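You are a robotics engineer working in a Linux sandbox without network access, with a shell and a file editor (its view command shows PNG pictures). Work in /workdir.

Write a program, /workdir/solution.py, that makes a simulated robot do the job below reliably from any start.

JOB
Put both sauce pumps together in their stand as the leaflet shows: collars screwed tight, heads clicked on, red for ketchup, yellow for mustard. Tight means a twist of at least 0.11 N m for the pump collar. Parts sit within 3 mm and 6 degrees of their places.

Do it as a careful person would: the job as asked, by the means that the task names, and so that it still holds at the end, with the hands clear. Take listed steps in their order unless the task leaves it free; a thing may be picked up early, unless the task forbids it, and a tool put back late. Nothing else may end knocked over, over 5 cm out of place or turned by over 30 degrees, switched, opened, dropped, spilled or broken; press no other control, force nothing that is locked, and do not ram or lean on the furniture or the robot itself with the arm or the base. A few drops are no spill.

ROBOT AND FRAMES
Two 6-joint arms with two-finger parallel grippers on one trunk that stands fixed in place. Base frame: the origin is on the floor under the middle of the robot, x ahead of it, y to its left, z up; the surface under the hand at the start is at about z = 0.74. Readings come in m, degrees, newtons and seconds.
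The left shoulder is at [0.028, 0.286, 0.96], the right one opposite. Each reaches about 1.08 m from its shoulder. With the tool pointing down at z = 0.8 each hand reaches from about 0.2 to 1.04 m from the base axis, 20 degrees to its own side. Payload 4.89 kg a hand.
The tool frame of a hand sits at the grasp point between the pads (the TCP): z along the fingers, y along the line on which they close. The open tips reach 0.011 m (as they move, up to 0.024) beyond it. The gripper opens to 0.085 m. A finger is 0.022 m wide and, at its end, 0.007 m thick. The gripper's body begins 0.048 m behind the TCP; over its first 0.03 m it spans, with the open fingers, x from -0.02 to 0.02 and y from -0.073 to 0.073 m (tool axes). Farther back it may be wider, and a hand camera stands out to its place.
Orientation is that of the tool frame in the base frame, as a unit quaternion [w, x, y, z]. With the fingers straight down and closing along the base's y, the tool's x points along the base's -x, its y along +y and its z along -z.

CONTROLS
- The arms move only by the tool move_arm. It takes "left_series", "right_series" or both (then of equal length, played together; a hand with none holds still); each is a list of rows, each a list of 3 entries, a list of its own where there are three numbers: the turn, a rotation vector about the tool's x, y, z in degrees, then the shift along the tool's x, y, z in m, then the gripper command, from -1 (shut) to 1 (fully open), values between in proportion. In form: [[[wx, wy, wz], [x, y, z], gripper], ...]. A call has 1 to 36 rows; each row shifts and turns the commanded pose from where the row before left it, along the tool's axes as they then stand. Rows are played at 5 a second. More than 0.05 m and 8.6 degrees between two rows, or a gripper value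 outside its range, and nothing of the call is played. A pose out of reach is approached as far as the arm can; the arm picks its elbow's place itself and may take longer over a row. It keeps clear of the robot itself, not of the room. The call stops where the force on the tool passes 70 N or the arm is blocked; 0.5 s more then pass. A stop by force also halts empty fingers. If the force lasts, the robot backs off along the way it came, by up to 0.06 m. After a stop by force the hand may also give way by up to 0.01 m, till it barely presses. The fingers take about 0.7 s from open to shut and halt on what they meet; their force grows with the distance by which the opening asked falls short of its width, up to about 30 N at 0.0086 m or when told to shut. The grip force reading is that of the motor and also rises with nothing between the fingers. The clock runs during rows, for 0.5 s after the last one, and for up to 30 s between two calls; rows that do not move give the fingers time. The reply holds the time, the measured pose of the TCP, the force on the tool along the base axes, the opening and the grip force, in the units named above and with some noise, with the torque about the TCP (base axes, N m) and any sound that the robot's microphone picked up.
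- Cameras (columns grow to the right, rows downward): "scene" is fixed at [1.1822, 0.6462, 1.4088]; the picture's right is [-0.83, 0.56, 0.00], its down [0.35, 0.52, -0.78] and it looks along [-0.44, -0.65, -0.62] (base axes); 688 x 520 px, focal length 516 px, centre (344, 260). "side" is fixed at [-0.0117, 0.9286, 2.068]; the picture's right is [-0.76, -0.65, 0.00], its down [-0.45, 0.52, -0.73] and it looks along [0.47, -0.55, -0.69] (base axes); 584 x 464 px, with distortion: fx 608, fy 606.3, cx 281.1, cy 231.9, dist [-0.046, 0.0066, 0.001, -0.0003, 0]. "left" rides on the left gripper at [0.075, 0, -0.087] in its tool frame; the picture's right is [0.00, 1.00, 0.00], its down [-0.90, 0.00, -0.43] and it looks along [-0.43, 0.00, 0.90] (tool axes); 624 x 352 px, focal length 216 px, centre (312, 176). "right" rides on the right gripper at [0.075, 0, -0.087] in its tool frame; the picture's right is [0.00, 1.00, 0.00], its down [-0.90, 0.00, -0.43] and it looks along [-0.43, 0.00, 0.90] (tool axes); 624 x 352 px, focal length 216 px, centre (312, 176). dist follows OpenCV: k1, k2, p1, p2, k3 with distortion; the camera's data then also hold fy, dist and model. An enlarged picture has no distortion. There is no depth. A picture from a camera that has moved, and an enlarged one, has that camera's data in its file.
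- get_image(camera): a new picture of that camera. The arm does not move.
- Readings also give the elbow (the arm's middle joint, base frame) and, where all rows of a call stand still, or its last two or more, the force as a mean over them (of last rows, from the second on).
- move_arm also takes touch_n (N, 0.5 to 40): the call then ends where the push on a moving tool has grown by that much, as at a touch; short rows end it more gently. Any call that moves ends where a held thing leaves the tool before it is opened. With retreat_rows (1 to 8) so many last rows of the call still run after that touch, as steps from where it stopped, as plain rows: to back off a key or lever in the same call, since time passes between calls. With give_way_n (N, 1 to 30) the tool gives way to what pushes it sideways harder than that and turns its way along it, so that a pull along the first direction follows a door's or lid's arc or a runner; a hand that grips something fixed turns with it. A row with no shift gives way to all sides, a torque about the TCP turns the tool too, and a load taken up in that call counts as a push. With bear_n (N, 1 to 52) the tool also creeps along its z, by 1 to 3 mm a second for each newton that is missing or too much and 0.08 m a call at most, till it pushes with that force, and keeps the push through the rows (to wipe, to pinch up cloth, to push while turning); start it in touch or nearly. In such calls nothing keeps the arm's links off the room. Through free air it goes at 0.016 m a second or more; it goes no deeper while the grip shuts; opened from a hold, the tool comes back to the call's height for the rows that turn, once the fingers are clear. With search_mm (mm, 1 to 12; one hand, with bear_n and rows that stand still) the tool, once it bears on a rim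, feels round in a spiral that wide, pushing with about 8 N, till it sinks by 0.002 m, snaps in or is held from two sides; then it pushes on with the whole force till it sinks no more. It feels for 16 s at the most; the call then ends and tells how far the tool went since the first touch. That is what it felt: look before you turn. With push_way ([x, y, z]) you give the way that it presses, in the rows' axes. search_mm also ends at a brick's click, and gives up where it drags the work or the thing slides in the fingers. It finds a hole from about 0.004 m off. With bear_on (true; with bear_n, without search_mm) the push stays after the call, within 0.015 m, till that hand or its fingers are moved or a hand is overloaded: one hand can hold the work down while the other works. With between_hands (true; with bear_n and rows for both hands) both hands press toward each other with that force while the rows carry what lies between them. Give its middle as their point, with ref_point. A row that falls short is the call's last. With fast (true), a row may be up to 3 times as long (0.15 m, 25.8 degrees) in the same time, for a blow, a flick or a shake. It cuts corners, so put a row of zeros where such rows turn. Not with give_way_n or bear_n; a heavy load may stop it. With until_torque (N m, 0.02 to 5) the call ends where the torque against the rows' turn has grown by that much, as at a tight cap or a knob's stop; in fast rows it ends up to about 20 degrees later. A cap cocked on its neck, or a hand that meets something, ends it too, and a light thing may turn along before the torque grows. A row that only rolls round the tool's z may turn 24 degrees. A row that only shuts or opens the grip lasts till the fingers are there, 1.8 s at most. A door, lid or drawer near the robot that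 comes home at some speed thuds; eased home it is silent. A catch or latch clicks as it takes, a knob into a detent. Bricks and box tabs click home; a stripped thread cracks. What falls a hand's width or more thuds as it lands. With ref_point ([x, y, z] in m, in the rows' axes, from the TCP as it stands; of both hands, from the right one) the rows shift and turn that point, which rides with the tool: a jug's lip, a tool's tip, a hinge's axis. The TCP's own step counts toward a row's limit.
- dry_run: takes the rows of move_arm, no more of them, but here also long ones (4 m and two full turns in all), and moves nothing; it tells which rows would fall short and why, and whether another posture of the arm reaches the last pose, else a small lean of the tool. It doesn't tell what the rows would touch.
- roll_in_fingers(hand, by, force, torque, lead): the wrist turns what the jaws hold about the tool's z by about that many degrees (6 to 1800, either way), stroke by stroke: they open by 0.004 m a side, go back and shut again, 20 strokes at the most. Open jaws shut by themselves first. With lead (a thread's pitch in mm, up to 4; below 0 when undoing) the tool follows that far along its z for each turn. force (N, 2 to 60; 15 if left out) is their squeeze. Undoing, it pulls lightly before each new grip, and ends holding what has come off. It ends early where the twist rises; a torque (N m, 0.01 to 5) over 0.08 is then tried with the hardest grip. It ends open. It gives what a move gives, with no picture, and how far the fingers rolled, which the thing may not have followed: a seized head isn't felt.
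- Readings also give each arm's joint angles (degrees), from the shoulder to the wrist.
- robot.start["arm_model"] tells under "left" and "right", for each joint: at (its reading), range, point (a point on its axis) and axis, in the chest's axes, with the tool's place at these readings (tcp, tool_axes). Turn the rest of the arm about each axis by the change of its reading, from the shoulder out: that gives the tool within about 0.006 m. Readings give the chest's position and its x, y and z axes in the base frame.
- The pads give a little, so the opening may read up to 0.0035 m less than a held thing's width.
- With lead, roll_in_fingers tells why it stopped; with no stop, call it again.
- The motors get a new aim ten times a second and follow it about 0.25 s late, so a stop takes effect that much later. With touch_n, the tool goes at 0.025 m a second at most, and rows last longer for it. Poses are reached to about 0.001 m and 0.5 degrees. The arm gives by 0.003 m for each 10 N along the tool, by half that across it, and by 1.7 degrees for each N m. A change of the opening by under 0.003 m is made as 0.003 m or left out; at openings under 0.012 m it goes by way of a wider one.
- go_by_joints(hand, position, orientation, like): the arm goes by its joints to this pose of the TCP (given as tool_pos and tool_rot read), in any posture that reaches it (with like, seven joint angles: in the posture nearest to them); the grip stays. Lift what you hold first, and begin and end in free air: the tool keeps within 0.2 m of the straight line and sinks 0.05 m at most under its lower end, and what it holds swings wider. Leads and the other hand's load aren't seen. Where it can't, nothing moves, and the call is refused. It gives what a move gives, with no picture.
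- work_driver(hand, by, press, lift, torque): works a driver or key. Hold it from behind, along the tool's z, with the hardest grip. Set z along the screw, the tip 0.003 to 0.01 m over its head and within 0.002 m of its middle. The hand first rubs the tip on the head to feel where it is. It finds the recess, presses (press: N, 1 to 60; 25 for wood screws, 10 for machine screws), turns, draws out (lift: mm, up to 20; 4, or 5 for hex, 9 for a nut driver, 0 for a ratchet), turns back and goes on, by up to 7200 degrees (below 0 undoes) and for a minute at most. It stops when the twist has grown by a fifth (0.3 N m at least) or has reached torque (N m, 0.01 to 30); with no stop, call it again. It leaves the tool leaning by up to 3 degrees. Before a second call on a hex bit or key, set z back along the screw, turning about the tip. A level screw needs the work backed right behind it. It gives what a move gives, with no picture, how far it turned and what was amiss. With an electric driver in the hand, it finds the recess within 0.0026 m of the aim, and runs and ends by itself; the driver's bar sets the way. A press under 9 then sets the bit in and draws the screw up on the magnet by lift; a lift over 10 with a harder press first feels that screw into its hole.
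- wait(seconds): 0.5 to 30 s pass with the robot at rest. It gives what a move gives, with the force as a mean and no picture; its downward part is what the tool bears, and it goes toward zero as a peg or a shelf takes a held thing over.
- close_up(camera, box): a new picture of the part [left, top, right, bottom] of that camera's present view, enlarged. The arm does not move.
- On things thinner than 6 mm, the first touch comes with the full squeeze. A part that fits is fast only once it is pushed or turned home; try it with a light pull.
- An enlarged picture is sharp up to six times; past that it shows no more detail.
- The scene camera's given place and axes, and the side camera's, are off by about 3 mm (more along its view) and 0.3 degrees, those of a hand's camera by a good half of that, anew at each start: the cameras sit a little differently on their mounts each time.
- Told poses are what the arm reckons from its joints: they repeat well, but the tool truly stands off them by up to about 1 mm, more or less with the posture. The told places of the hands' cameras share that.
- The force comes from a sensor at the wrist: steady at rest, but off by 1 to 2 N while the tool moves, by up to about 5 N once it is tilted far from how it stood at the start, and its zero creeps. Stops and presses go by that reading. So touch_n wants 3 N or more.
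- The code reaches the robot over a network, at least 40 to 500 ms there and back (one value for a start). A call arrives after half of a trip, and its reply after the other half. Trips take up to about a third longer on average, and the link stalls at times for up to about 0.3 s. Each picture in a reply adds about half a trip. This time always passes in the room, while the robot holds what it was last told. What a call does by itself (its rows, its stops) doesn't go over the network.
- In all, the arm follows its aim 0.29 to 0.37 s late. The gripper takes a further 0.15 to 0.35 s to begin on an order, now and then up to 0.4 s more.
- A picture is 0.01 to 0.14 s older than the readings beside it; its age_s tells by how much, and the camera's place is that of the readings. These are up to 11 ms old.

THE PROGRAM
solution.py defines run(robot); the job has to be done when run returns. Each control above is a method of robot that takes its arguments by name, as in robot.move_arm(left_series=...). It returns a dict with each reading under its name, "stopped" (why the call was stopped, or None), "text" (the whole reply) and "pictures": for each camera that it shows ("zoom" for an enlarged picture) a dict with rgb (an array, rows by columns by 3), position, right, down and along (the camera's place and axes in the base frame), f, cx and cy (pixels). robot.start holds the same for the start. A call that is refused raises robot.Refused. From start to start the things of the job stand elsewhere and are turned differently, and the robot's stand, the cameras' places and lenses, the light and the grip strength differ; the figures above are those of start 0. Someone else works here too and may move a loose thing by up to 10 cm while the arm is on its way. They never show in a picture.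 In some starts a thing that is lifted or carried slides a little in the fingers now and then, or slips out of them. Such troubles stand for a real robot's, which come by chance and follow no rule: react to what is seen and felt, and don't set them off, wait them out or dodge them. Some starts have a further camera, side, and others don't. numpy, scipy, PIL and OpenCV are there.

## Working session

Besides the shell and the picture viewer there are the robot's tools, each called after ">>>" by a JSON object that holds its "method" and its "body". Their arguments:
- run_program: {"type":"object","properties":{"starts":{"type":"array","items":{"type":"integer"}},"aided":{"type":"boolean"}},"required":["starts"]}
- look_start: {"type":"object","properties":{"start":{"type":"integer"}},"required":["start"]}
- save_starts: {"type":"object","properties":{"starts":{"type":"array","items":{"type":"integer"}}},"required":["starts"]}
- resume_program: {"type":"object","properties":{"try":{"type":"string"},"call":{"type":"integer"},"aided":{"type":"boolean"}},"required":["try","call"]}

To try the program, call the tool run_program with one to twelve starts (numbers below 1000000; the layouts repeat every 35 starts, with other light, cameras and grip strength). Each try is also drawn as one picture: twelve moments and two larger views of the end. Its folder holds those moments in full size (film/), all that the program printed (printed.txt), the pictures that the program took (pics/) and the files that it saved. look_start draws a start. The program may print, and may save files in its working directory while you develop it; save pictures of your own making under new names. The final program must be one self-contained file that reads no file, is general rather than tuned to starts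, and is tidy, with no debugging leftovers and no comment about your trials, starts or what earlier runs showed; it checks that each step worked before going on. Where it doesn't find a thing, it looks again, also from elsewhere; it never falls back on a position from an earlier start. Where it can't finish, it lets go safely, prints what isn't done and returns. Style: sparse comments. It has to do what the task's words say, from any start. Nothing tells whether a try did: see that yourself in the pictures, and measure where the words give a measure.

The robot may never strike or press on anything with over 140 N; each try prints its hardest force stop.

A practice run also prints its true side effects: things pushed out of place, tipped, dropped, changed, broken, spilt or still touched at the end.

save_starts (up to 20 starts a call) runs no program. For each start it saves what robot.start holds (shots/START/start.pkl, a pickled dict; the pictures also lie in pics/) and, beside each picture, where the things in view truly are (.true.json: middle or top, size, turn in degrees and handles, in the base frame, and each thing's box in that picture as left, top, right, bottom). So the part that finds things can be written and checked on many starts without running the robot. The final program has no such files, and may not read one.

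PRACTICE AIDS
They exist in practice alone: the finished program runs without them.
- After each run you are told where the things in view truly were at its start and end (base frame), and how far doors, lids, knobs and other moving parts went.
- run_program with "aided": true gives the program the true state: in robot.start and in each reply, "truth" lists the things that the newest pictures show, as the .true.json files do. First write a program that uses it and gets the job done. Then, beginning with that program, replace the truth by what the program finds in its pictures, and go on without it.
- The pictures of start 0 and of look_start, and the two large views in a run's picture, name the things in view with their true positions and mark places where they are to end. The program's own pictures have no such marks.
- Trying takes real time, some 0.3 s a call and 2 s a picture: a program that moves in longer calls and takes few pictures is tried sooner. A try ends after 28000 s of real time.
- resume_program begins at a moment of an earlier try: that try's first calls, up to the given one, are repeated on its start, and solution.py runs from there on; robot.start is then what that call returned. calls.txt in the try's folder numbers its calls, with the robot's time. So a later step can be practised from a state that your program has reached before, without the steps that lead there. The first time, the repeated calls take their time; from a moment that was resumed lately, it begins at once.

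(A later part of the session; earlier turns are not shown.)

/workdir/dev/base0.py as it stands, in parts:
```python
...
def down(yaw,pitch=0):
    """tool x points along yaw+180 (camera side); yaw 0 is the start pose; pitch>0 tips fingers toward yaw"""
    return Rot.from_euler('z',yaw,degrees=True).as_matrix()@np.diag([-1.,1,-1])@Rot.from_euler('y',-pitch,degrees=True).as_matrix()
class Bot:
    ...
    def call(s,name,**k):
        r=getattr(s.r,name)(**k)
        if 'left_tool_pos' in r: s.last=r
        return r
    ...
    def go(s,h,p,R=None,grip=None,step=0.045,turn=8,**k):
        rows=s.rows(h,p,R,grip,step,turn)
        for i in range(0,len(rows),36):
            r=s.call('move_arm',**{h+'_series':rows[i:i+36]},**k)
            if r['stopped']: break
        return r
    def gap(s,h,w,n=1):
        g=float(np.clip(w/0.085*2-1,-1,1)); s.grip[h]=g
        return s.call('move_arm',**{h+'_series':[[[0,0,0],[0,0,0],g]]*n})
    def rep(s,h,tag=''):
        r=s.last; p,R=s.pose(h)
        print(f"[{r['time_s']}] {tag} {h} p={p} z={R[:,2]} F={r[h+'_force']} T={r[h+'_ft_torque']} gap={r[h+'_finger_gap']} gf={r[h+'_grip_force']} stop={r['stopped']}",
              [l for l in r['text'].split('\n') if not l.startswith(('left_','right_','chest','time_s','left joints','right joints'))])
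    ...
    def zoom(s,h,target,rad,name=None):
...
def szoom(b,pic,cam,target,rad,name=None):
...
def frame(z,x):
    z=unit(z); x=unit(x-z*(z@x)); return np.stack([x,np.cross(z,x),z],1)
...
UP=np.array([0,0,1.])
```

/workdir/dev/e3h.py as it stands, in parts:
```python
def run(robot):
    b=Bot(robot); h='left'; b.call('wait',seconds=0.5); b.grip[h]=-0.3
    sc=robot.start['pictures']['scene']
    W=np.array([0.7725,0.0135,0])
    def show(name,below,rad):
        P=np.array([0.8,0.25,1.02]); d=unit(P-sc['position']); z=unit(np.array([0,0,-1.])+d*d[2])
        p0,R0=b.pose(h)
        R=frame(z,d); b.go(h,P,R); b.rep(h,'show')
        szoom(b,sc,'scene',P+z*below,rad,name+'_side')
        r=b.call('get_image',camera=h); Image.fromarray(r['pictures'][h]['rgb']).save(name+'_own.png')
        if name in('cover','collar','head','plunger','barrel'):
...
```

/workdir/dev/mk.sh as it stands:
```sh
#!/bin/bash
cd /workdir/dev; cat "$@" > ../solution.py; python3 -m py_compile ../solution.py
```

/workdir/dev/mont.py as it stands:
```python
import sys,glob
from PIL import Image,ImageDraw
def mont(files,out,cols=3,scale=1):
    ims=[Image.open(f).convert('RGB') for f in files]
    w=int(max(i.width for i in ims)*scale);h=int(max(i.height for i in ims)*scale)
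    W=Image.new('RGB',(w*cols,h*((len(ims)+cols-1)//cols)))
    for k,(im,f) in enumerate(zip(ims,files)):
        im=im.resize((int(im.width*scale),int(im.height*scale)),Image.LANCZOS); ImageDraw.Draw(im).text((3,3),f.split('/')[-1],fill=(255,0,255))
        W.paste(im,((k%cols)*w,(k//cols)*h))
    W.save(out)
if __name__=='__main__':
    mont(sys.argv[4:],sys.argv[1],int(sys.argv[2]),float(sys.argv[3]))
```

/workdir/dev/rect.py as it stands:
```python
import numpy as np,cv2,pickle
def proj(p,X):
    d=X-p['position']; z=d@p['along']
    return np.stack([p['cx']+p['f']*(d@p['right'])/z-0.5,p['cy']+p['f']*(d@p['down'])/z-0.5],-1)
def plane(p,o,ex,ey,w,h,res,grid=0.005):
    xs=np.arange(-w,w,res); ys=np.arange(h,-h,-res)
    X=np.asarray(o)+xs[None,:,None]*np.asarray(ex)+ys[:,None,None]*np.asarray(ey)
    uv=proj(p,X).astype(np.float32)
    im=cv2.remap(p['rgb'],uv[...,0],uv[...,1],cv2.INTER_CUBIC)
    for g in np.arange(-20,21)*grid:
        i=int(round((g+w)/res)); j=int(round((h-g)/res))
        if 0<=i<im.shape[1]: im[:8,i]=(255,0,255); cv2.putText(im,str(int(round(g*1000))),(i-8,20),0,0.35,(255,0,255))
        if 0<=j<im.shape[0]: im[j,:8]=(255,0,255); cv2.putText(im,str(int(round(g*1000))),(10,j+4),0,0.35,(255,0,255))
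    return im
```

>>> {"method": "resume_program", "body": {"try": "007_start0", "call": 76, "aided": true}}

```text
start 0: the program ran to its end; ended at 193 s after 52 calls; force stops 0; side effects: mustard collar is still touched; picture: runs/008_start0/film.png
truly, at the start (base frame, m): sauce pump stand middle [0.755, -0.042, 0.765], turned -107.0 degrees; sauce jar middle [0.965, 0.309, 0.79], turned 76.0 degrees; steel jar cover middle [0.93, 0.175, 0.759], turned -90.0 degrees; pump barrel middle [0.803, 0.284, 0.801], turned 2.0 degrees; valve ball middle [0.814, 0.201, 0.756], turned -21.0 degrees; pump spring middle [0.846, 0.344, 0.773], turned -174.0 degrees; pump plunger middle [0.858, 0.27, 0.787], turned -95.0 degrees; sauce jar middle [0.977, -0.455, 0.79], turned -55.0 degrees; steel jar cover middle [0.928, -0.266, 0.759], turned -15.0 degrees; pump barrel middle [0.843, -0.443, 0.801], turned 75.0 degrees; valve ball middle [0.831, -0.205, 0.748], turned -21.0 degrees; pump spring middle [0.666, -0.456, 0.75], turned 79.0 degrees; pump plunger middle [0.807, -0.168, 0.748], turned 1.0 degrees; pump collar middle [0.696, 0.241, 0.754], turned 86.0 degrees; red pump head middle [0.732, 0.329, 0.759], turned -91.0 degrees; pump collar middle [0.72, -0.319, 0.756], turned 151.0 degrees
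truly, at the end (base frame, m): sauce pump stand middle [0.755, -0.042, 0.765], turned -107.0 degrees; sauce jar middle [0.773, 0.015, 0.79], turned 79.0 degrees; steel jar cover middle [0.773, 0.014, 0.838], turned -90.0 degrees; pump barrel middle [0.772, 0.013, 0.817], turned -17.0 degrees; valve ball middle [0.773, 0.014, 0.777], turned -107.0 degrees; pump spring middle [0.772, 0.013, 0.812], turned -170.0 degrees; pump plunger middle [0.772, 0.014, 0.876], turned -96.0 degrees; sauce jar middle [0.977, -0.455, 0.79], turned -55.0 degrees; steel jar cover middle [0.928, -0.266, 0.759], turned -15.0 degrees; pump barrel middle [0.843, -0.443, 0.801], turned 75.0 degrees; valve ball middle [0.831, -0.205, 0.748], turned -21.0 degrees; pump spring middle [0.666, -0.456, 0.75], turned 79.0 degrees; pump plunger middle [0.807, -0.168, 0.748], turned 1.0 degrees; pump collar middle [0.696, 0.241, 0.754], turned 86.0 degrees; red pump head middle [0.732, 0.329, 0.759], turned -91.0 degrees; pump collar middle [0.774, 0.014, 0.984], turned 150.0 degrees
 0.004 -1.   ] F=[-0.7, -0.3, 0.1] T=[0.04, -0.09, 0.0] gap=0.03 gf=0.0 stop=None []
[149.3] shut left p=[0.8578 0.2697 0.8297] z=[ 0.004  0.004 -1.   ] F=[-0.6, -0.5, 0.2] T=[0.05, -0.09, 0.01] gap=0.0101 gf=29.4 stop=None []
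[150.9] lift left p=[0.8585 0.2704 0.9993] z=[-0.006  0.002 -1.   ] F=[-0.1, -0.6, -0.7] T=[0.09, -0.02, -0.01] gap=0.0101 gf=29.8 stop=None []
[153.3] show left p=[0.7998 0.2497 1.0209] z=[ 0.4033  0.4147 -0.8157] F=[-1.4, -2.0, -1.2] T=[0.3, -0.19, 0.0] gap=0.0101 gf=29.8 stop=None []
[156.2] show2 left p=[0.8001 0.2497 1.0194] z=[ 0.6759  0.7035 -0.2196] F=[-2.8, -3.8, -2.1] T=[0.3, -0.21, 0.03] gap=0.0101 gf=29.8 stop=None []
[161.2] above left p=[0.7723 0.0137 0.9618] z=[ 0.  0. -1.] F=[-0.2, 0.1, 0.5] T=[-0.01, -0.02, 0.0] gap=0.0101 gf=29.7 stop=None []
[165.1] down left p=[0.7726 0.0136 0.9186] z=[ 0.  0. -1.] F=[-0.1, -0.6, 0.8] T=[0.08, -0.01, 0.01] gap=0.0101 gf=29.7 stop=stopped in row 14 (left hand): the force on the tool changed by as much as was asked; the commanded pose now lies on the row's line, as far along as the tool got ["stopped in row 14 (left hand): the force on the tool changed by as much as was asked; the commanded pose now lies on the row's line, as far along as the tool got"]
[167.0] open left p=[0.7726 0.0135 0.9186] z=[ 0.  0. -1.] F=[-0.2, -0.5, 0.8] T=[0.07, -0.03, 0.01] gap=0.0304 gf=0.0 stop=None []
   T sauce pump stand [0.755, -0.042, 0.765] -107.0 0 [0.74, 0.79] 
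   T pump plunger [0.772, 0.014, 0.876] -96.0 1 [0.837, 0.915] 
   T pump plunger [0.807, -0.168, 0.748] 1.0 95 [0.732, 0.764] 
[177.7] at right p=[ 0.7194 -0.3185  0.7729] z=[ 0.  0. -1.] F=[-0.1, 0.6, 0.6] T=[-0.08, -0.01, 0.03] gap=0.0601 gf=0.0 stop=None []
[179.7] shut right p=[ 0.7194 -0.3185  0.7729] z=[ 0.  0. -1.] F=[0.0, 0.9, 0.8] T=[-0.13, 0.01, 0.03] gap=0.0393 gf=30.0 stop=None []
[181.6] lift right p=[ 0.7203 -0.3196  0.9994] z=[ 0.  0. -1.] F=[-0.1, 1.4, 0.0] T=[-0.22, -0.02, 0.01] gap=0.0393 gf=29.9 stop=None []
[192.9]  right p=[0.7727 0.0143 1.0004] z=[-0.006  0.002 -1.   ] F=[-0.8, 0.5, 0.0] T=[-0.06, -0.13, 0.01] gap=0.0393 gf=29.6 stop=None []
   T pump spring [0.772, 0.013, 0.812] -170.0 1 [0.787, 0.837] 
   T pump plunger [0.772, 0.014, 0.876] -96.0 1 [0.837, 0.915] 
   T pump spring [0.666, -0.456, 0.75] 79.0 90 [0.735, 0.764] 
   T pump plunger [0.807, -0.168, 0.748] 1.0 95 [0.732, 0.764] 
   T pump collar [0.696, 0.241, 0.754] 86.0 18 [0.74, 0.768] 
   T pump collar [0.773, 0.014, 0.984] 150.0 0 [0.975, 0.992]
```

```bash
cd /workdir/runs/008_start0; cut -c1-200 printed.txt | head -14; tail -3 calls.txt; cat > /workdir/dev/sidev.py <<'EOF'
import sys; sys.path.insert(0,'/workdir/dev')
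from rect import *
from PIL import Image
from scipy.spatial.transform import Rotation as Rot
L=lambda n: pickle.load(open(n+'.pkl','rb'))
def pose(s,h='left'):
    q=s[h+'_tool_rot']; return np.array(s[h+'_tool_pos']),Rot.from_quat([q[1],q[2],q[3],q[0]]).as_matrix()
EOF
python3 - <<'EOF'
import sys; sys.path.insert(0,'/workdir/dev')
from sidev import *
ims=[]
for n,below,rad,h in [('spring_side',0.035,0.04,'left'),('plunger_side',0.04,0.05,'left'),('collar_side',0.015,0.03,'right')]:
    p=L(n); P,R=pose(p['state'],h)
    im=plane(p,P+R[:,2]*below,R[:,1],-R[:,2],rad,rad,2*rad/620,0.005 if rad<0.08 else 0.01)
    ims.append(cv2.resize(im,(620,620)))
for n in ['plunger_under','collar_under','plunger_done']:
    ims.append(cv2.resize((255*(L(n)['rgb'][:,84:604]/255)**0.6).astype(np.uint8),(620,620)))
Image.fromarray(np.vstack([np.hstack(ims[:3]),np.hstack(ims[3:])])).save('/tmp/a.png')
EOF
```

```text
[121.6] at left p=[0.8463 0.3437 0.8071] z=[-0.002 -0.002 -1.   ] F=[0.1, -0.3, 0.7] T=[0.03, 0.02, 0.0] gap=0.0403 gf=0.1 stop=None []
[123.2] shut left p=[0.8462 0.3437 0.8071] z=[ 0.002  0.006 -1.   ] F=[-0.2, 0.0, 1.1] T=[-0.01, -0.03, -0.01] gap=0.0204 gf=29.7 stop=None []
[124.9] lift left p=[0.8457 0.3445 0.9997] z=[ 0.002 -0.    -1.   ] F=[-0.4, -0.7, 0.1] T=[0.08, -0.05, -0.01] gap=0.0204 gf=29.9 stop=None []
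[127.3] show left p=[0.8009 0.2502 1.021 ] z=[ 0.4016  0.4137 -0.817 ] F=[-1.7, -1.9, -1.3] T=[0.3, -0.25, -0.01] gap=0.0204 gf=29.2 stop=None []
[133.6] above left p=[0.7716 0.0129 0.9377] z=[ 0.    -0.002 -1.   ] F=[0.6, 0.0, 0.7] T=[0.0, 0.1, 0.01] gap=0.0204 gf=29.2 stop=None []
[137.1] down left p=[0.7726 0.0147 0.8969] z=[-0.008  0.002 -1.   ] F=[-0.6, -0.6, 0.3] T=[0.08, -0.08, 0.0] gap=0.0204 gf=29.5 stop=None []
[138.9] open left p=[0.7726 0.0147 0.8971] z=[-0.008  0.002 -1.   ] F=[-0.6, -0.7, 0.3] T=[0.09, -0.09, 0.0] gap=0.0349 gf=0.1 stop=None []
   T sauce pump stand [0.755, -0.042, 0.765] -107.0 0 [0.74, 0.79] 
   T pump spring [0.773, 0.013, 0.812] -170.0 2 [0.787, 0.837] 
   T pump spring [0.666, -0.456, 0.75] 79.0 90 [0.735, 0.764] 
[148.0] at left p=[0.8578 0.2697 0.8296] z=[ 0.004  0.004 -1.   ] F=[-0.7, -0.3, 0.1] T=[0.04, -0.09, 0.0] gap=0.03 gf=0.0 stop=None []
[149.3] shut left p=[0.8578 0.2697 0.8297] z=[ 0.004  0.004 -1.   ] F=[-0.6, -0.5, 0.2] T=[0.05, -0.09, 0.01] gap=0.0101 gf=29.4 stop=None []
[150.9] lift left p=[0.8585 0.2704 0.9993] z=[-0.006  0.002 -1.   ] F=[-0.1, -0.6, -0.7] T=[0.09, -0.02, -0.01] gap=0.0101 gf=29.8 stop=None []
[153.3] show left p=[0.7998 0.2497 1.0209] z=[ 0.4033  0.4147 -0.8157] F=[-1.4, -2.0, -1.2] T=[0.3, -0.19, 0.0] gap=0.0101 gf=29.8 stop=None []
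126 189.4 s close_up
127 192.9 s move_arm
128 193.1 s get_image
```

View /tmp/a.png

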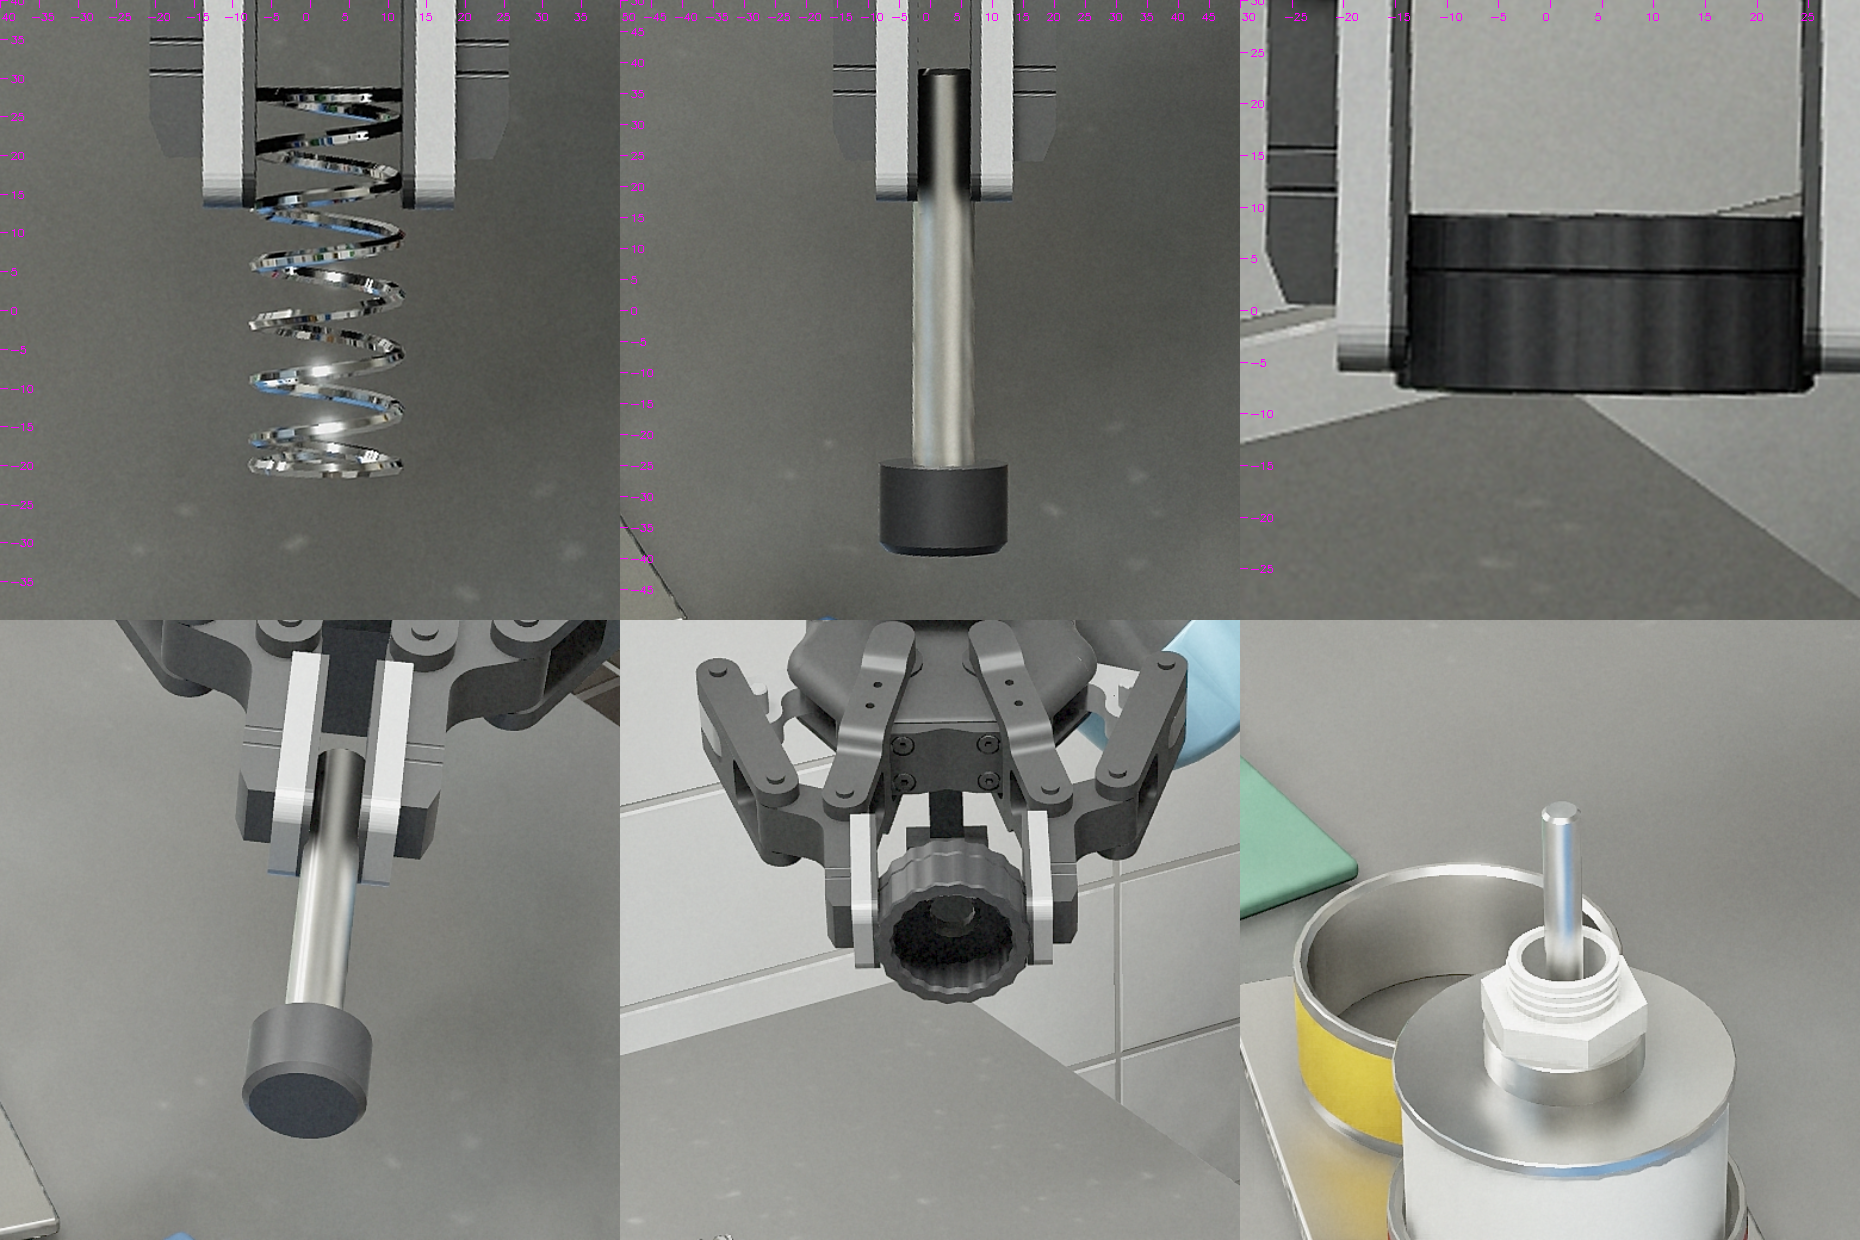

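```bash
cd /workdir/dev && cat > e5.py <<'EOF'
    h='right'; b.grip[h]=-1; b.grip['left']=1; R=down(0)
    W=np.array([0.772,0.0133,0])
    b.go(h,W+[0,0,0.945],R); b.rep(h)
    b.go(h,W+[0,0,0.875],R,step=0.003,touch_n=5); b.rep(h,'touch')
    N=['collar','plunger','barrel','cover','jar','stand']
    def tr():
        r=b.call('get_image',camera='scene')
        for t in r['truth']:
            if abs(t['centre'][1]-0.013)<0.06 and any(n in t['name'] for n in N): print('    ',t['name'],t['centre'],t['yaw'],t['tilt'])
    tr()
    szoom(b,sc,'scene',W+[0,0,0.875],0.05,'c0')
    for i in range(4):
        b.call('roll_in_fingers',hand=h,by=360,torque=0.15,lead=3); b.rep(h,'roll')
        tr()
        szoom(b,sc,'scene',W+[0,0,0.875],0.05,f'c{i+1}')
EOF
./mk.sh base0.py e3h.py e5.py
```

```text
(no output)
```

>>> {"method": "resume_program", "body": {"try": "008_start0", "call": 128, "aided": true}}

```text
start 0: the program ran to its end; ended at 327 s after 17 calls; force stops 0; side effects: none; picture: runs/009_start0/film.png
truly, at the start (base frame, m): sauce pump stand middle [0.755, -0.042, 0.765], turned -107.0 degrees; sauce jar middle [0.965, 0.309, 0.79], turned 76.0 degrees; steel jar cover middle [0.93, 0.175, 0.759], turned -90.0 degrees; pump barrel middle [0.803, 0.284, 0.801], turned 2.0 degrees; valve ball middle [0.814, 0.201, 0.756], turned -21.0 degrees; pump spring middle [0.846, 0.344, 0.773], turned -174.0 degrees; pump plunger middle [0.858, 0.27, 0.787], turned -95.0 degrees; sauce jar middle [0.977, -0.455, 0.79], turned -55.0 degrees; steel jar cover middle [0.928, -0.266, 0.759], turned -15.0 degrees; pump barrel middle [0.843, -0.443, 0.801], turned 75.0 degrees; valve ball middle [0.831, -0.205, 0.748], turned -21.0 degrees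; pump spring middle [0.666, -0.456, 0.75], turned 79.0 degrees; pump plunger middle [0.807, -0.168, 0.748], turned 1.0 degrees; pump collar middle [0.696, 0.241, 0.754], turned 86.0 degrees; red pump head middle [0.732, 0.329, 0.759], turned -91.0 degrees; pump collar middle [0.72, -0.319, 0.756], turned 151.0 degrees
truly, at the end (base frame, m): sauce pump stand middle [0.755, -0.042, 0.765], turned -107.0 degrees; sauce jar middle [0.772, 0.014, 0.79], turned 77.0 degrees; steel jar cover middle [0.772, 0.013, 0.838], turned -93.0 degrees; pump barrel middle [0.772, 0.013, 0.817], turned -105.0 degrees; pump spring middle [0.772, 0.013, 0.812], turned 103.0 degrees; pump plunger middle [0.771, 0.013, 0.876], turned 175.0 degrees; sauce jar middle [0.977, -0.455, 0.79], turned -55.0 degrees; steel jar cover middle [0.928, -0.266, 0.759], turned -15.0 degrees; pump barrel middle [0.843, -0.443, 0.801], turned 75.0 degrees; valve ball middle [0.831, -0.205, 0.748], turned -21.0 degrees; pump spring middle [0.666, -0.456, 0.75], turned 79.0 degrees; pump plunger middle [0.807, -0.168, 0.748], turned 1.0 degrees; pump collar middle [0.696, 0.241, 0.754], turned 86.0 degrees; red pump head middle [0.732, 0.329, 0.759], turned -91.0 degrees; pump collar middle [0.772, 0.013, 0.871], turned 147.0 degrees; yellow pump head middle [0.758, -0.427, 0.759], turned -40.0 degrees
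=stopped in row 21 (right hand): the force on the tool changed by as much as was asked; the commanded pose now lies on the row's line, as far along as the tool got ["stopped in row 21 (right hand): the force on the tool changed by as much as was asked; the commanded pose now lies on the row's line, as far along as the tool got"]
     sauce pump stand [0.755, -0.042, 0.765] -107.0 0
     sauce jar [0.773, 0.015, 0.79] 79.0 0
     steel jar cover [0.773, 0.014, 0.838] -90.0 0
     pump barrel [0.773, 0.013, 0.817] -17.0 0
     pump plunger [0.774, 0.013, 0.876] -97.0 1
     pump collar [0.773, 0.013, 0.873] 150.0 0
[232.1] roll right p=[0.7716 0.0134 0.8891] z=[ 0.     0.004 -1.   ] F=[-0.6, 1.1, -0.2] T=[-0.16, -0.08, 0.02] gap=0.058 gf=0.1 stop=None ['fingers rolled: 360.0', 'strokes: 4']
     sauce pump stand [0.755, -0.042, 0.765] -107.0 0
     sauce jar [0.773, 0.014, 0.79] 77.0 0
     steel jar cover [0.772, 0.014, 0.838] -93.0 0
     pump barrel [0.773, 0.013, 0.817] 69.0 0
     pump plunger [0.773, 0.014, 0.876] -11.0 1
     pump collar [0.773, 0.013, 0.873] 149.0 0
[263.7] roll right p=[0.7717 0.0123 0.8892] z=[-0.004  0.004 -1.   ] F=[-0.6, 1.1, 0.3] T=[-0.16, -0.08, 0.01] gap=0.058 gf=0.0 stop=None ['fingers rolled: 360.0', 'strokes: 4']
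     sauce pump stand [0.755, -0.042, 0.765] -107.0 0
     sauce jar [0.772, 0.014, 0.79] 77.0 0
     steel jar cover [0.772, 0.013, 0.838] -93.0 0
     pump barrel [0.772, 0.012, 0.817] 149.0 0
     pump plunger [0.773, 0.013, 0.876] 69.0 1
     pump collar [0.772, 0.012, 0.872] 149.0 0
[295.3] roll right p=[0.7717 0.0126 0.8892] z=[-0.0019  0.014  -0.9999] F=[-0.6, 1.1, 0.1] T=[-0.17, -0.08, 0.02] gap=0.058 gf=0.1 stop=None ['fingers rolled: 360.0', 'strokes: 4']
     sauce pump stand [0.755, -0.042, 0.765] -107.0 0
     sauce jar [0.772, 0.014, 0.79] 77.0 0
     steel jar cover [0.772, 0.013, 0.838] -93.0 0
     pump barrel [0.772, 0.013, 0.817] -149.0 0
     pump plunger [0.771, 0.013, 0.876] 131.0 1
     pump collar [0.772, 0.013, 0.871] 149.0 0
[326.4] roll right p=[0.7723 0.0125 0.8888] z=[-0.004   0.012  -0.9999] F=[-1.0, 0.8, 0.7] T=[-0.13, -0.14, 0.02] gap=0.058 gf=0.1 stop=None ['fingers rolled: 360.0', 'strokes: 4']
     sauce pump stand [0.755, -0.042, 0.765] -107.0 0
     sauce jar [0.772, 0.014, 0.79] 77.0 0
     steel jar cover [0.772, 0.013, 0.838] -93.0 0
     pump barrel [0.772, 0.013, 0.817] -105.0 0
     pump plunger [0.771, 0.013, 0.876] 175.0 0
     pump collar [0.772, 0.013, 0.871] 147.0 0
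```

```bash
cd /workdir/runs/009_start0; cut -c1-200 printed.txt | head -3;  python3 ../../dev/mont.py /tmp/b.png 3 0.9 c?.png; cat calls.txt | tail -18
```

```text
[195.6]  right p=[0.7718 0.0131 0.9454] z=[ 0.004 -0.002 -1.   ] F=[-0.1, 1.5, 0.8] T=[-0.22, 0.0, 0.03] gap=0.0393 gf=29.5 stop=None []
[200.5] touch right p=[0.7726 0.0132 0.8897] z=[ 0.002 -0.002 -1.   ] F=[-0.7, 0.6, 0.0] T=[-0.11, -0.1, 0.02] gap=0.0393 gf=29.4 stop=stopped in row 21 (right hand): the force on the tool changed by 
     sauce pump stand [0.755, -0.042, 0.765] -107.0 0
128 193.1 s get_image
129 194.4 s wait
130 195.6 s move_arm
131 200.5 s move_arm
132 200.7 s get_image
133 200.9 s close_up
134 232.1 s roll_in_fingers
135 232.2 s get_image
136 232.5 s close_up
137 263.7 s roll_in_fingers
138 263.9 s get_image
139 264.2 s close_up
140 295.3 s roll_in_fingers
141 295.5 s get_image
142 295.8 s close_up
143 326.4 s roll_in_fingers
144 326.6 s get_image
145 326.8 s close_up
```

View /tmp/b.png

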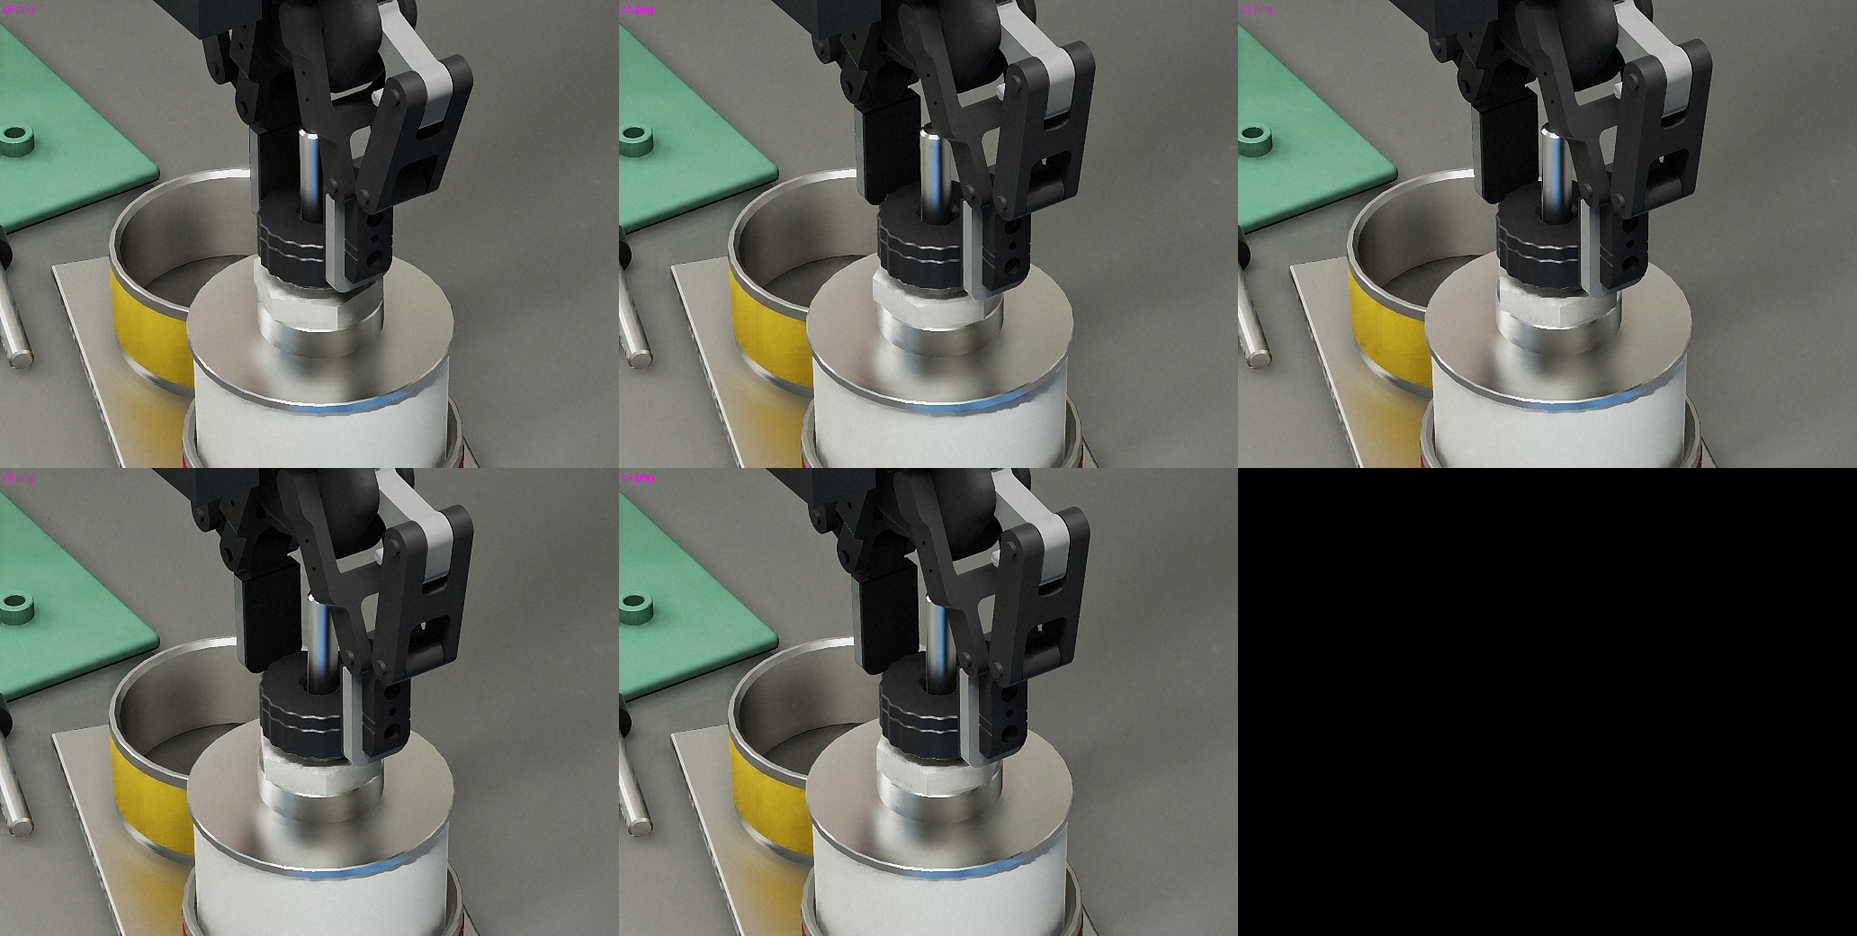

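```bash
cd /workdir/dev && cat > e6.py <<'EOF'
    h='right'; b.grip[h]=-1; b.grip['left']=1; R=down(0)
    W=np.array([0.772,0.0133,0])
    N=['collar','barrel','cover','jar','stand']
    def tr():
        r=b.call('get_image',camera='scene')
        print('     ',[(t['name'][-6:],t['centre'][2],t['yaw'],t['tilt']) for t in r['truth'] if abs(t['centre'][1]-0.013)<0.06 and any(n in t['name'] for n in N)])
    tr()
    F=20
    for i in range(7):
        b.call('move_arm',right_series=[[[0,0,0],[0,0,0],-1]]*6,bear_n=F); b.rep(h,'bear')
        b.call('move_arm',right_series=[[[0,0,15],[0,0,0],-1]]*(10 if i==0 else 18),bear_n=F,until_torque=0.2); b.rep(h,'turn'); print(b.last['right_joint angles'][-1])
        tr()
        if i==3: F=35
        b.gap(h,0.052); b.rep(h,'open')
        p,R=b.pose(h); j=b.last['right_joint angles'][-1]
        n=int((j+110)/20)
        if n>0: b.call('move_arm',right_series=[[[0,0,-20],[0,0,0],b.grip[h]]]*n)
        p,R=b.pose(h)
        b.go(h,[W[0],W[1],max(p[2],0.885)],frame(-UP,R[:,0]))
        b.gap(h,0); b.rep(h,'shut')
    szoom(b,sc,'scene',W+[0,0,0.875],0.05,f'c1')
EOF
sed -i "s/sc=robot.start\['pictures'\]\['scene'\]/sc=b.call('get_image',camera='scene')['pictures']['scene']/" e3h.py
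./mk.sh base0.py e3h.py e6.py
```

```text
(no output)
```

>>> {"method": "resume_program", "body": {"try": "009_start0", "call": 132, "aided": true}}

```text
start 0: the program ran to its end; ended at 292 s after 51 calls; force stops 0; side effects: mustard collar is still touched; picture: runs/010_start0/film.png
truly, at the start (base frame, m): sauce pump stand middle [0.755, -0.042, 0.765], turned -107.0 degrees; sauce jar middle [0.965, 0.309, 0.79], turned 76.0 degrees; steel jar cover middle [0.93, 0.175, 0.759], turned -90.0 degrees; pump barrel middle [0.803, 0.284, 0.801], turned 2.0 degrees; valve ball middle [0.814, 0.201, 0.756], turned -21.0 degrees; pump spring middle [0.846, 0.344, 0.773], turned -174.0 degrees; pump plunger middle [0.858, 0.27, 0.787], turned -95.0 degrees; sauce jar middle [0.977, -0.455, 0.79], turned -55.0 degrees; steel jar cover middle [0.928, -0.266, 0.759], turned -15.0 degrees; pump barrel middle [0.843, -0.443, 0.801], turned 75.0 degrees; valve ball middle [0.831, -0.205, 0.748], turned -21.0 degrees; pump spring middle [0.666, -0.456, 0.75], turned 79.0 degrees; pump plunger middle [0.807, -0.168, 0.748], turned 1.0 degrees; pump collar middle [0.696, 0.241, 0.754], turned 86.0 degrees; red pump head middle [0.732, 0.329, 0.759], turned -91.0 degrees; pump collar middle [0.72, -0.319, 0.756], turned 151.0 degrees
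truly, at the end (base frame, m): sauce pump stand middle [0.755, -0.042, 0.765], turned -107.0 degrees; sauce jar middle [0.773, 0.014, 0.791], turned 76.0 degrees; steel jar cover middle [0.773, 0.013, 0.838], turned -93.0 degrees; pump barrel middle [0.773, 0.012, 0.817], turned 161.0 degrees; pump plunger middle [0.772, 0.011, 0.876], turned 85.0 degrees; sauce jar middle [0.977, -0.455, 0.79], turned -55.0 degrees; steel jar cover middle [0.928, -0.266, 0.759], turned -15.0 degrees; pump barrel middle [0.843, -0.443, 0.801], turned 75.0 degrees; valve ball middle [0.831, -0.205, 0.748], turned -21.0 degrees; pump spring middle [0.666, -0.456, 0.75], turned 79.0 degrees; pump plunger middle [0.807, -0.168, 0.748], turned 1.0 degrees; pump collar middle [0.696, 0.241, 0.754], turned 86.0 degrees; red pump head middle [0.732, 0.329, 0.759], turned -91.0 degrees; pump collar middle [0.773, 0.011, 0.87], turned -115.0 degrees; yellow pump head middle [0.758, -0.427, 0.759], turned -40.0 degrees; blue drying board middle [0.845, 0.235, 0.753], turned -90.0 degrees
is now the measured one ['stopped in row 2 (right hand): the torque grew by the amount asked; the commanded pose is now the measured one']
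-91.5
      [(' stand', 0.765, -107.0, 0), ('ce jar', 0.79, 75.0, 0), (' cover', 0.838, -94.0, 0), ('barrel', 0.817, 171.0, 0), ('collar', 0.87, -102.0, 0)]
[271.7] open right p=[0.7741 0.0133 0.8796] z=[ 0.0022  0.0033 -1.    ] F=[-0.5, 0.9, -0.4] T=[-0.12, -0.05, 0.02] gap=0.0525 gf=0.1 stop=None []
[274.8] shut right p=[0.7716 0.0135 0.8852] z=[-0.0022 -0.0033 -1.    ] F=[-1.2, 1.1, -0.1] T=[-0.16, -0.15, 0.02] gap=0.038 gf=29.2 stop=None []
[276.7] bear right p=[0.7716 0.0137 0.8805] z=[ 0.0033 -0.0022 -1.    ] F=[-4.5, 0.4, 31.3] T=[-0.35, 0.18, 0.02] gap=0.038 gf=29.4 stop=None []
[277.8] turn right p=[0.7726 0.0135 0.8805] z=[ 0.0032 -0.0024 -1.    ] F=[-0.8, 1.2, 3.0] T=[-0.03, -0.01, -0.03] gap=0.038 gf=29.0 stop=stopped in row 3 (right hand): the torque grew by the amount asked; the commanded pose is now the measured one ['stopped in row 3 (right hand): the torque grew by the amount asked; the commanded pose is now the measured one']
-84.4
      [(' stand', 0.765, -107.0, 0), ('ce jar', 0.79, 75.0, 0), (' cover', 0.838, -94.0, 0), ('barrel', 0.817, 165.0, 0), ('collar', 0.87, -109.0, 0)]
[279.6] open right p=[0.7732 0.0131 0.8797] z=[ 0.0032 -0.0024 -1.    ] F=[-0.2, 1.3, 0.1] T=[-0.19, -0.01, 0.01] gap=0.0525 gf=0.1 stop=None []
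[283.7] shut right p=[0.7722 0.0138 0.8855] z=[ 0.0036 -0.0018 -1.    ] F=[0.2, 1.1, 0.1] T=[-0.18, 0.03, 0.01] gap=0.0399 gf=29.5 stop=None []
[285.7] bear right p=[0.7723 0.0137 0.8797] z=[ 0.008  -0.0018 -1.    ] F=[-4.1, -0.7, 34.4] T=[-0.25, 0.34, 0.02] gap=0.0397 gf=29.2 stop=None []
[286.7] turn right p=[0.7734 0.0144 0.8801] z=[ 0.0081  0.0024 -1.    ] F=[0.0, 1.2, 3.7] T=[-0.08, 0.1, -0.01] gap=0.0397 gf=29.1 stop=stopped in row 2 (right hand): the torque grew by the amount asked; the commanded pose is now the measured one ['stopped in row 2 (right hand): the torque grew by the amount asked; the commanded pose is now the measured one']
-100.5
      [(' stand', 0.765, -107.0, 0), ('ce jar', 0.79, 76.0, 0), (' cover', 0.838, -93.0, 0), ('barrel', 0.817, 161.0, 0), ('collar', 0.87, -115.0, 0)]
[288.3] open right p=[0.7741 0.0135 0.879 ] z=[ 0.0064  0.0034 -1.    ] F=[-1.2, 1.1, 1.0] T=[-0.18, -0.15, 0.02] gap=0.0521 gf=0.0 stop=None []
[291.3] shut right p=[0.7712 0.0134 0.8858] z=[ 0.0035 -0.0019 -1.    ] F=[0.8, 2.6, 0.7] T=[-0.03, -0.03, 0.01] gap=0.0399 gf=29.9 stop=None []
```

```bash
cd /workdir/runs/010_start0; cut -c1-215 printed.txt | head -36
```

```text
      [(' stand', 0.765, -107.0, 0), ('ce jar', 0.79, 79.0, 0), (' cover', 0.838, -90.0, 0), ('barrel', 0.817, -17.0, 0), ('collar', 0.873, 150.0, 0)]
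[204.5] bear right p=[0.7731 0.0131 0.8878] z=[ 0.008  0.002 -1.   ] F=[-1.3, -0.1, 19.3] T=[-0.16, -0.18, 0.01] gap=0.038 gf=29.5 stop=None []
[207.3] turn right p=[0.7736 0.0134 0.8864] z=[ 0.0058  0.0015 -1.    ] F=[-0.4, 0.1, 19.7] T=[-0.17, -0.08, 0.02] gap=0.038 gf=29.4 stop=None []
172.2
      [(' stand', 0.765, -107.0, 0), ('ce jar', 0.79, 79.0, 0), (' cover', 0.838, -90.0, 0), ('barrel', 0.817, -17.0, 0), ('collar', 0.872, -6.0, 0)]
[209.3] open right p=[0.7731 0.0135 0.8856] z=[ 0.0063 -0.0004 -1.    ] F=[0.1, 1.3, -0.1] T=[-0.19, 0.01, 0.01] gap=0.0525 gf=0.1 stop=None []
[216.1] shut right p=[0.7723 0.0132 0.8851] z=[ 0.0017  0.0036 -1.    ] F=[-1.0, 0.9, -0.6] T=[-0.13, -0.15, 0.01] gap=0.0393 gf=29.4 stop=None []
[218.0] bear right p=[0.7726 0.0136 0.8811] z=[ 0.0044  0.0046 -1.    ] F=[-3.5, -1.0, 15.7] T=[-0.1, -0.04, -0.01] gap=0.038 gf=26.0 stop=None []
[225.2] turn right p=[0.7732 0.014  0.8804] z=[ 0.0068  0.0046 -1.    ] F=[-2.5, 0.5, 21.6] T=[-0.13, -0.08, 0.16] gap=0.038 gf=25.6 stop=None []
161.9
      [(' stand', 0.765, -107.0, 0), ('ce jar', 0.79, 77.0, 0), (' cover', 0.838, -92.0, 0), ('barrel', 0.817, 137.0, 0), ('collar', 0.871, 76.0, 0)]
[227.3] open right p=[0.773  0.014  0.8793] z=[ 0.0068  0.0046 -1.    ] F=[-0.7, 0.8, 0.2] T=[-0.12, -0.08, 0.01] gap=0.0525 gf=0.1 stop=None []
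[233.2] shut right p=[0.7721 0.0134 0.8852] z=[ 0.0013  0.0062 -1.    ] F=[-0.6, 0.9, -0.9] T=[-0.14, -0.08, 0.0] gap=0.0393 gf=30.1 stop=None []
[235.2] bear right p=[0.7726 0.0138 0.8817] z=[ 0.0065  0.0032 -1.    ] F=[-3.8, -0.4, 16.0] T=[-0.07, -0.01, 0.0] gap=0.038 gf=29.5 stop=None []
[241.2] turn right p=[0.7732 0.0137 0.8802] z=[ 0.0077  0.0021 -1.    ] F=[0.8, 0.5, 19.5] T=[-0.25, 0.08, 0.16] gap=0.038 gf=30.0 stop=None []
172.1
      [(' stand', 0.765, -107.0, 0), ('ce jar', 0.79, 76.0, 0), (' cover', 0.838, -93.0, 0), ('barrel', 0.817, 5.0, 0), ('collar', 0.87, 174.0, 0)]
[243.3] open right p=[0.7733 0.0133 0.8796] z=[ 0.0058  0.0015 -1.    ] F=[-0.5, 0.4, 0.2] T=[-0.05, -0.07, 0.02] gap=0.0521 gf=0.1 stop=None []
[250.1] shut right p=[0.7719 0.0132 0.8852] z=[ 0.0054 -0.0026 -1.    ] F=[-0.6, 1.0, 0.1] T=[-0.13, -0.07, 0.02] gap=0.0393 gf=29.6 stop=None []
[252.0] bear right p=[0.7724 0.0134 0.8812] z=[ 0.0081 -0.0016 -1.    ] F=[-2.0, 0.3, 15.4] T=[-0.28, 0.07, 0.01] gap=0.038 gf=26.2 stop=None []
[258.4] turn right p=[0.7728 0.0134 0.8804] z=[ 0.0044 -0.0005 -1.    ] F=[-1.7, 0.5, 20.0] T=[-0.15, 0.23, 0.16] gap=0.038 gf=26.3 stop=None []
162.0
      [(' stand', 0.765, -107.0, 0), ('ce jar', 0.79, 75.0, 0), (' cover', 0.838, -94.0, 0), ('barrel', 0.817, 175.0, 0), ('collar', 0.869, -104.0, 0)]
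[260.7] open right p=[0.7727 0.0135 0.8795] z=[ 0.0044 -0.0005 -1.    ] F=[-0.4, 0.8, 0.5] T=[-0.11, -0.04, 0.02] gap=0.0525 gf=0.1 stop=None []
[267.0] shut right p=[0.7719 0.0133 0.8856] z=[-0.0017  0.001  -1.    ] F=[-0.7, 1.5, -0.6] T=[-0.24, -0.09, 0.01] gap=0.0393 gf=29.5 stop=None []
[269.0] bear right p=[0.7725 0.0139 0.8805] z=[ 0.0017 -0.001  -1.    ] F=[-4.9, -2.6, 34.6] T=[-0.42, 0.25, 0.04] gap=0.038 gf=26.4 stop=None []
[270.0] turn right p=[0.7731 0.0138 0.8806] z=[ 0.0022  0.0033 -1.    ] F=[-0.5, 1.8, 3.5] T=[-0.07, 0.05, -0.01] gap=0.038 gf=26.3 stop=stopped in row 2 (right hand): the torque grew by the amount asked; the comman
-91.5
      [(' stand', 0.765, -107.0, 0), ('ce jar', 0.79, 75.0, 0), (' cover', 0.838, -94.0, 0), ('barrel', 0.817, 171.0, 0), ('collar', 0.87, -102.0, 0)]
[271.7] open right p=[0.7741 0.0133 0.8796] z=[ 0.0022  0.0033 -1.    ] F=[-0.5, 0.9, -0.4] T=[-0.12, -0.05, 0.02] gap=0.0525 gf=0.1 stop=None []
[274.8] shut right p=[0.7716 0.0135 0.8852] z=[-0.0022 -0.0033 -1.    ] F=[-1.2, 1.1, -0.1] T=[-0.16, -0.15, 0.02] gap=0.038 gf=29.2 stop=None []
[276.7] bear right p=[0.7716 0.0137 0.8805] z=[ 0.0033 -0.0022 -1.    ] F=[-4.5, 0.4, 31.3] T=[-0.35, 0.18, 0.02] gap=0.038 gf=29.4 stop=None []
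[277.8] turn right p=[0.7726 0.0135 0.8805] z=[ 0.0032 -0.0024 -1.    ] F=[-0.8, 1.2, 3.0] T=[-0.03, -0.01, -0.03] gap=0.038 gf=29.0 stop=stopped in row 3 (right hand): the torque grew by the amount asked; the comma
-84.4
      [(' stand', 0.765, -107.0, 0), ('ce jar', 0.79, 75.0, 0), (' cover', 0.838, -94.0, 0), ('barrel', 0.817, 165.0, 0), ('collar', 0.87, -109.0, 0)]
[279.6] open right p=[0.7732 0.0131 0.8797] z=[ 0.0032 -0.0024 -1.    ] F=[-0.2, 1.3, 0.1] T=[-0.19, -0.01, 0.01] gap=0.0525 gf=0.1 stop=None []
```

```bash
cd /workdir/dev && cat > e7.py <<'EOF'
    h='right'; b.grip[h]=-1; b.grip['left']=1; R=down(0)
    W=np.array([0.772,0.0133,0])
    N=['collar','barrel','cover','jar','stand']
    def tr():
        r=b.call('get_image',camera='scene')
        print('     ',[(t['name'][-6:],t['centre'][2],t['yaw'],t['tilt']) for t in r['truth'] if abs(t['centre'][1]-0.013)<0.06 and any(n in t['name'] for n in N)])
    b.gap(h,0.055); b.go(h,W+[0,0,0.96],down(0))
    b.go('left',[0.75,0.16,1.0],down(-90)); b.rep('left')
    RH=down(-90,82); b.gap('left',0.062)
    b.go('left',[0.77,0.12,0.93],RH); b.rep('left'); print(b.last['left_joint angles'],b.last['left_elbow'])
    P=W+[0,0,0.8515]-RH[:,2]*0.0125
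    b.go('left',P-RH[:,2]*0.06,RH); b.rep('left'); print(b.last['left_joint angles'],b.last['left_elbow'])
    b.go('left',P,RH,step=0.005,touch_n=5); b.rep('left'); print(b.last['left_joint angles'],b.last['left_elbow'])
    b.gap('left',0); b.rep('left','shut'); tr()
    szoom(b,sc,'scene',W+[0,0,0.875],0.08,f'c0')
    b.zoom('left',W+[0,0,0.87],0.04,'h0')
    b.go(h,W+[0,0,0.96],down(90+70)); b.rep(h)
    b.go(h,W+[0,0,0.8915],down(90+70),step=0.005,touch_n=5); b.rep(h)
    szoom(b,sc,'scene',W+[0,0,0.875],0.08,f'c1')
    for i in range(8):
        b.gap(h,0); b.rep(h,'shut')
        b.call('move_arm',right_series=[[[0,0,10],[0,0,0.003/36],-1]]*14,until_torque=0.2); b.rep(h,'turn'); print(b.last['right_joint angles'][-1]); b.rep('left')
        tr()
        if i==0: szoom(b,sc,'scene',W+[0,0,0.875],0.08,f'c2')
        b.gap(h,0.05)
        b.go(h,W+[0,0,0.8915],down(90+70)); b.rep(h,'back')
    b.zoom('left',W+[0,0,0.87],0.04,'h1')
EOF
./mk.sh base0.py e3h.py e7.py
```

```text
(no output)
```

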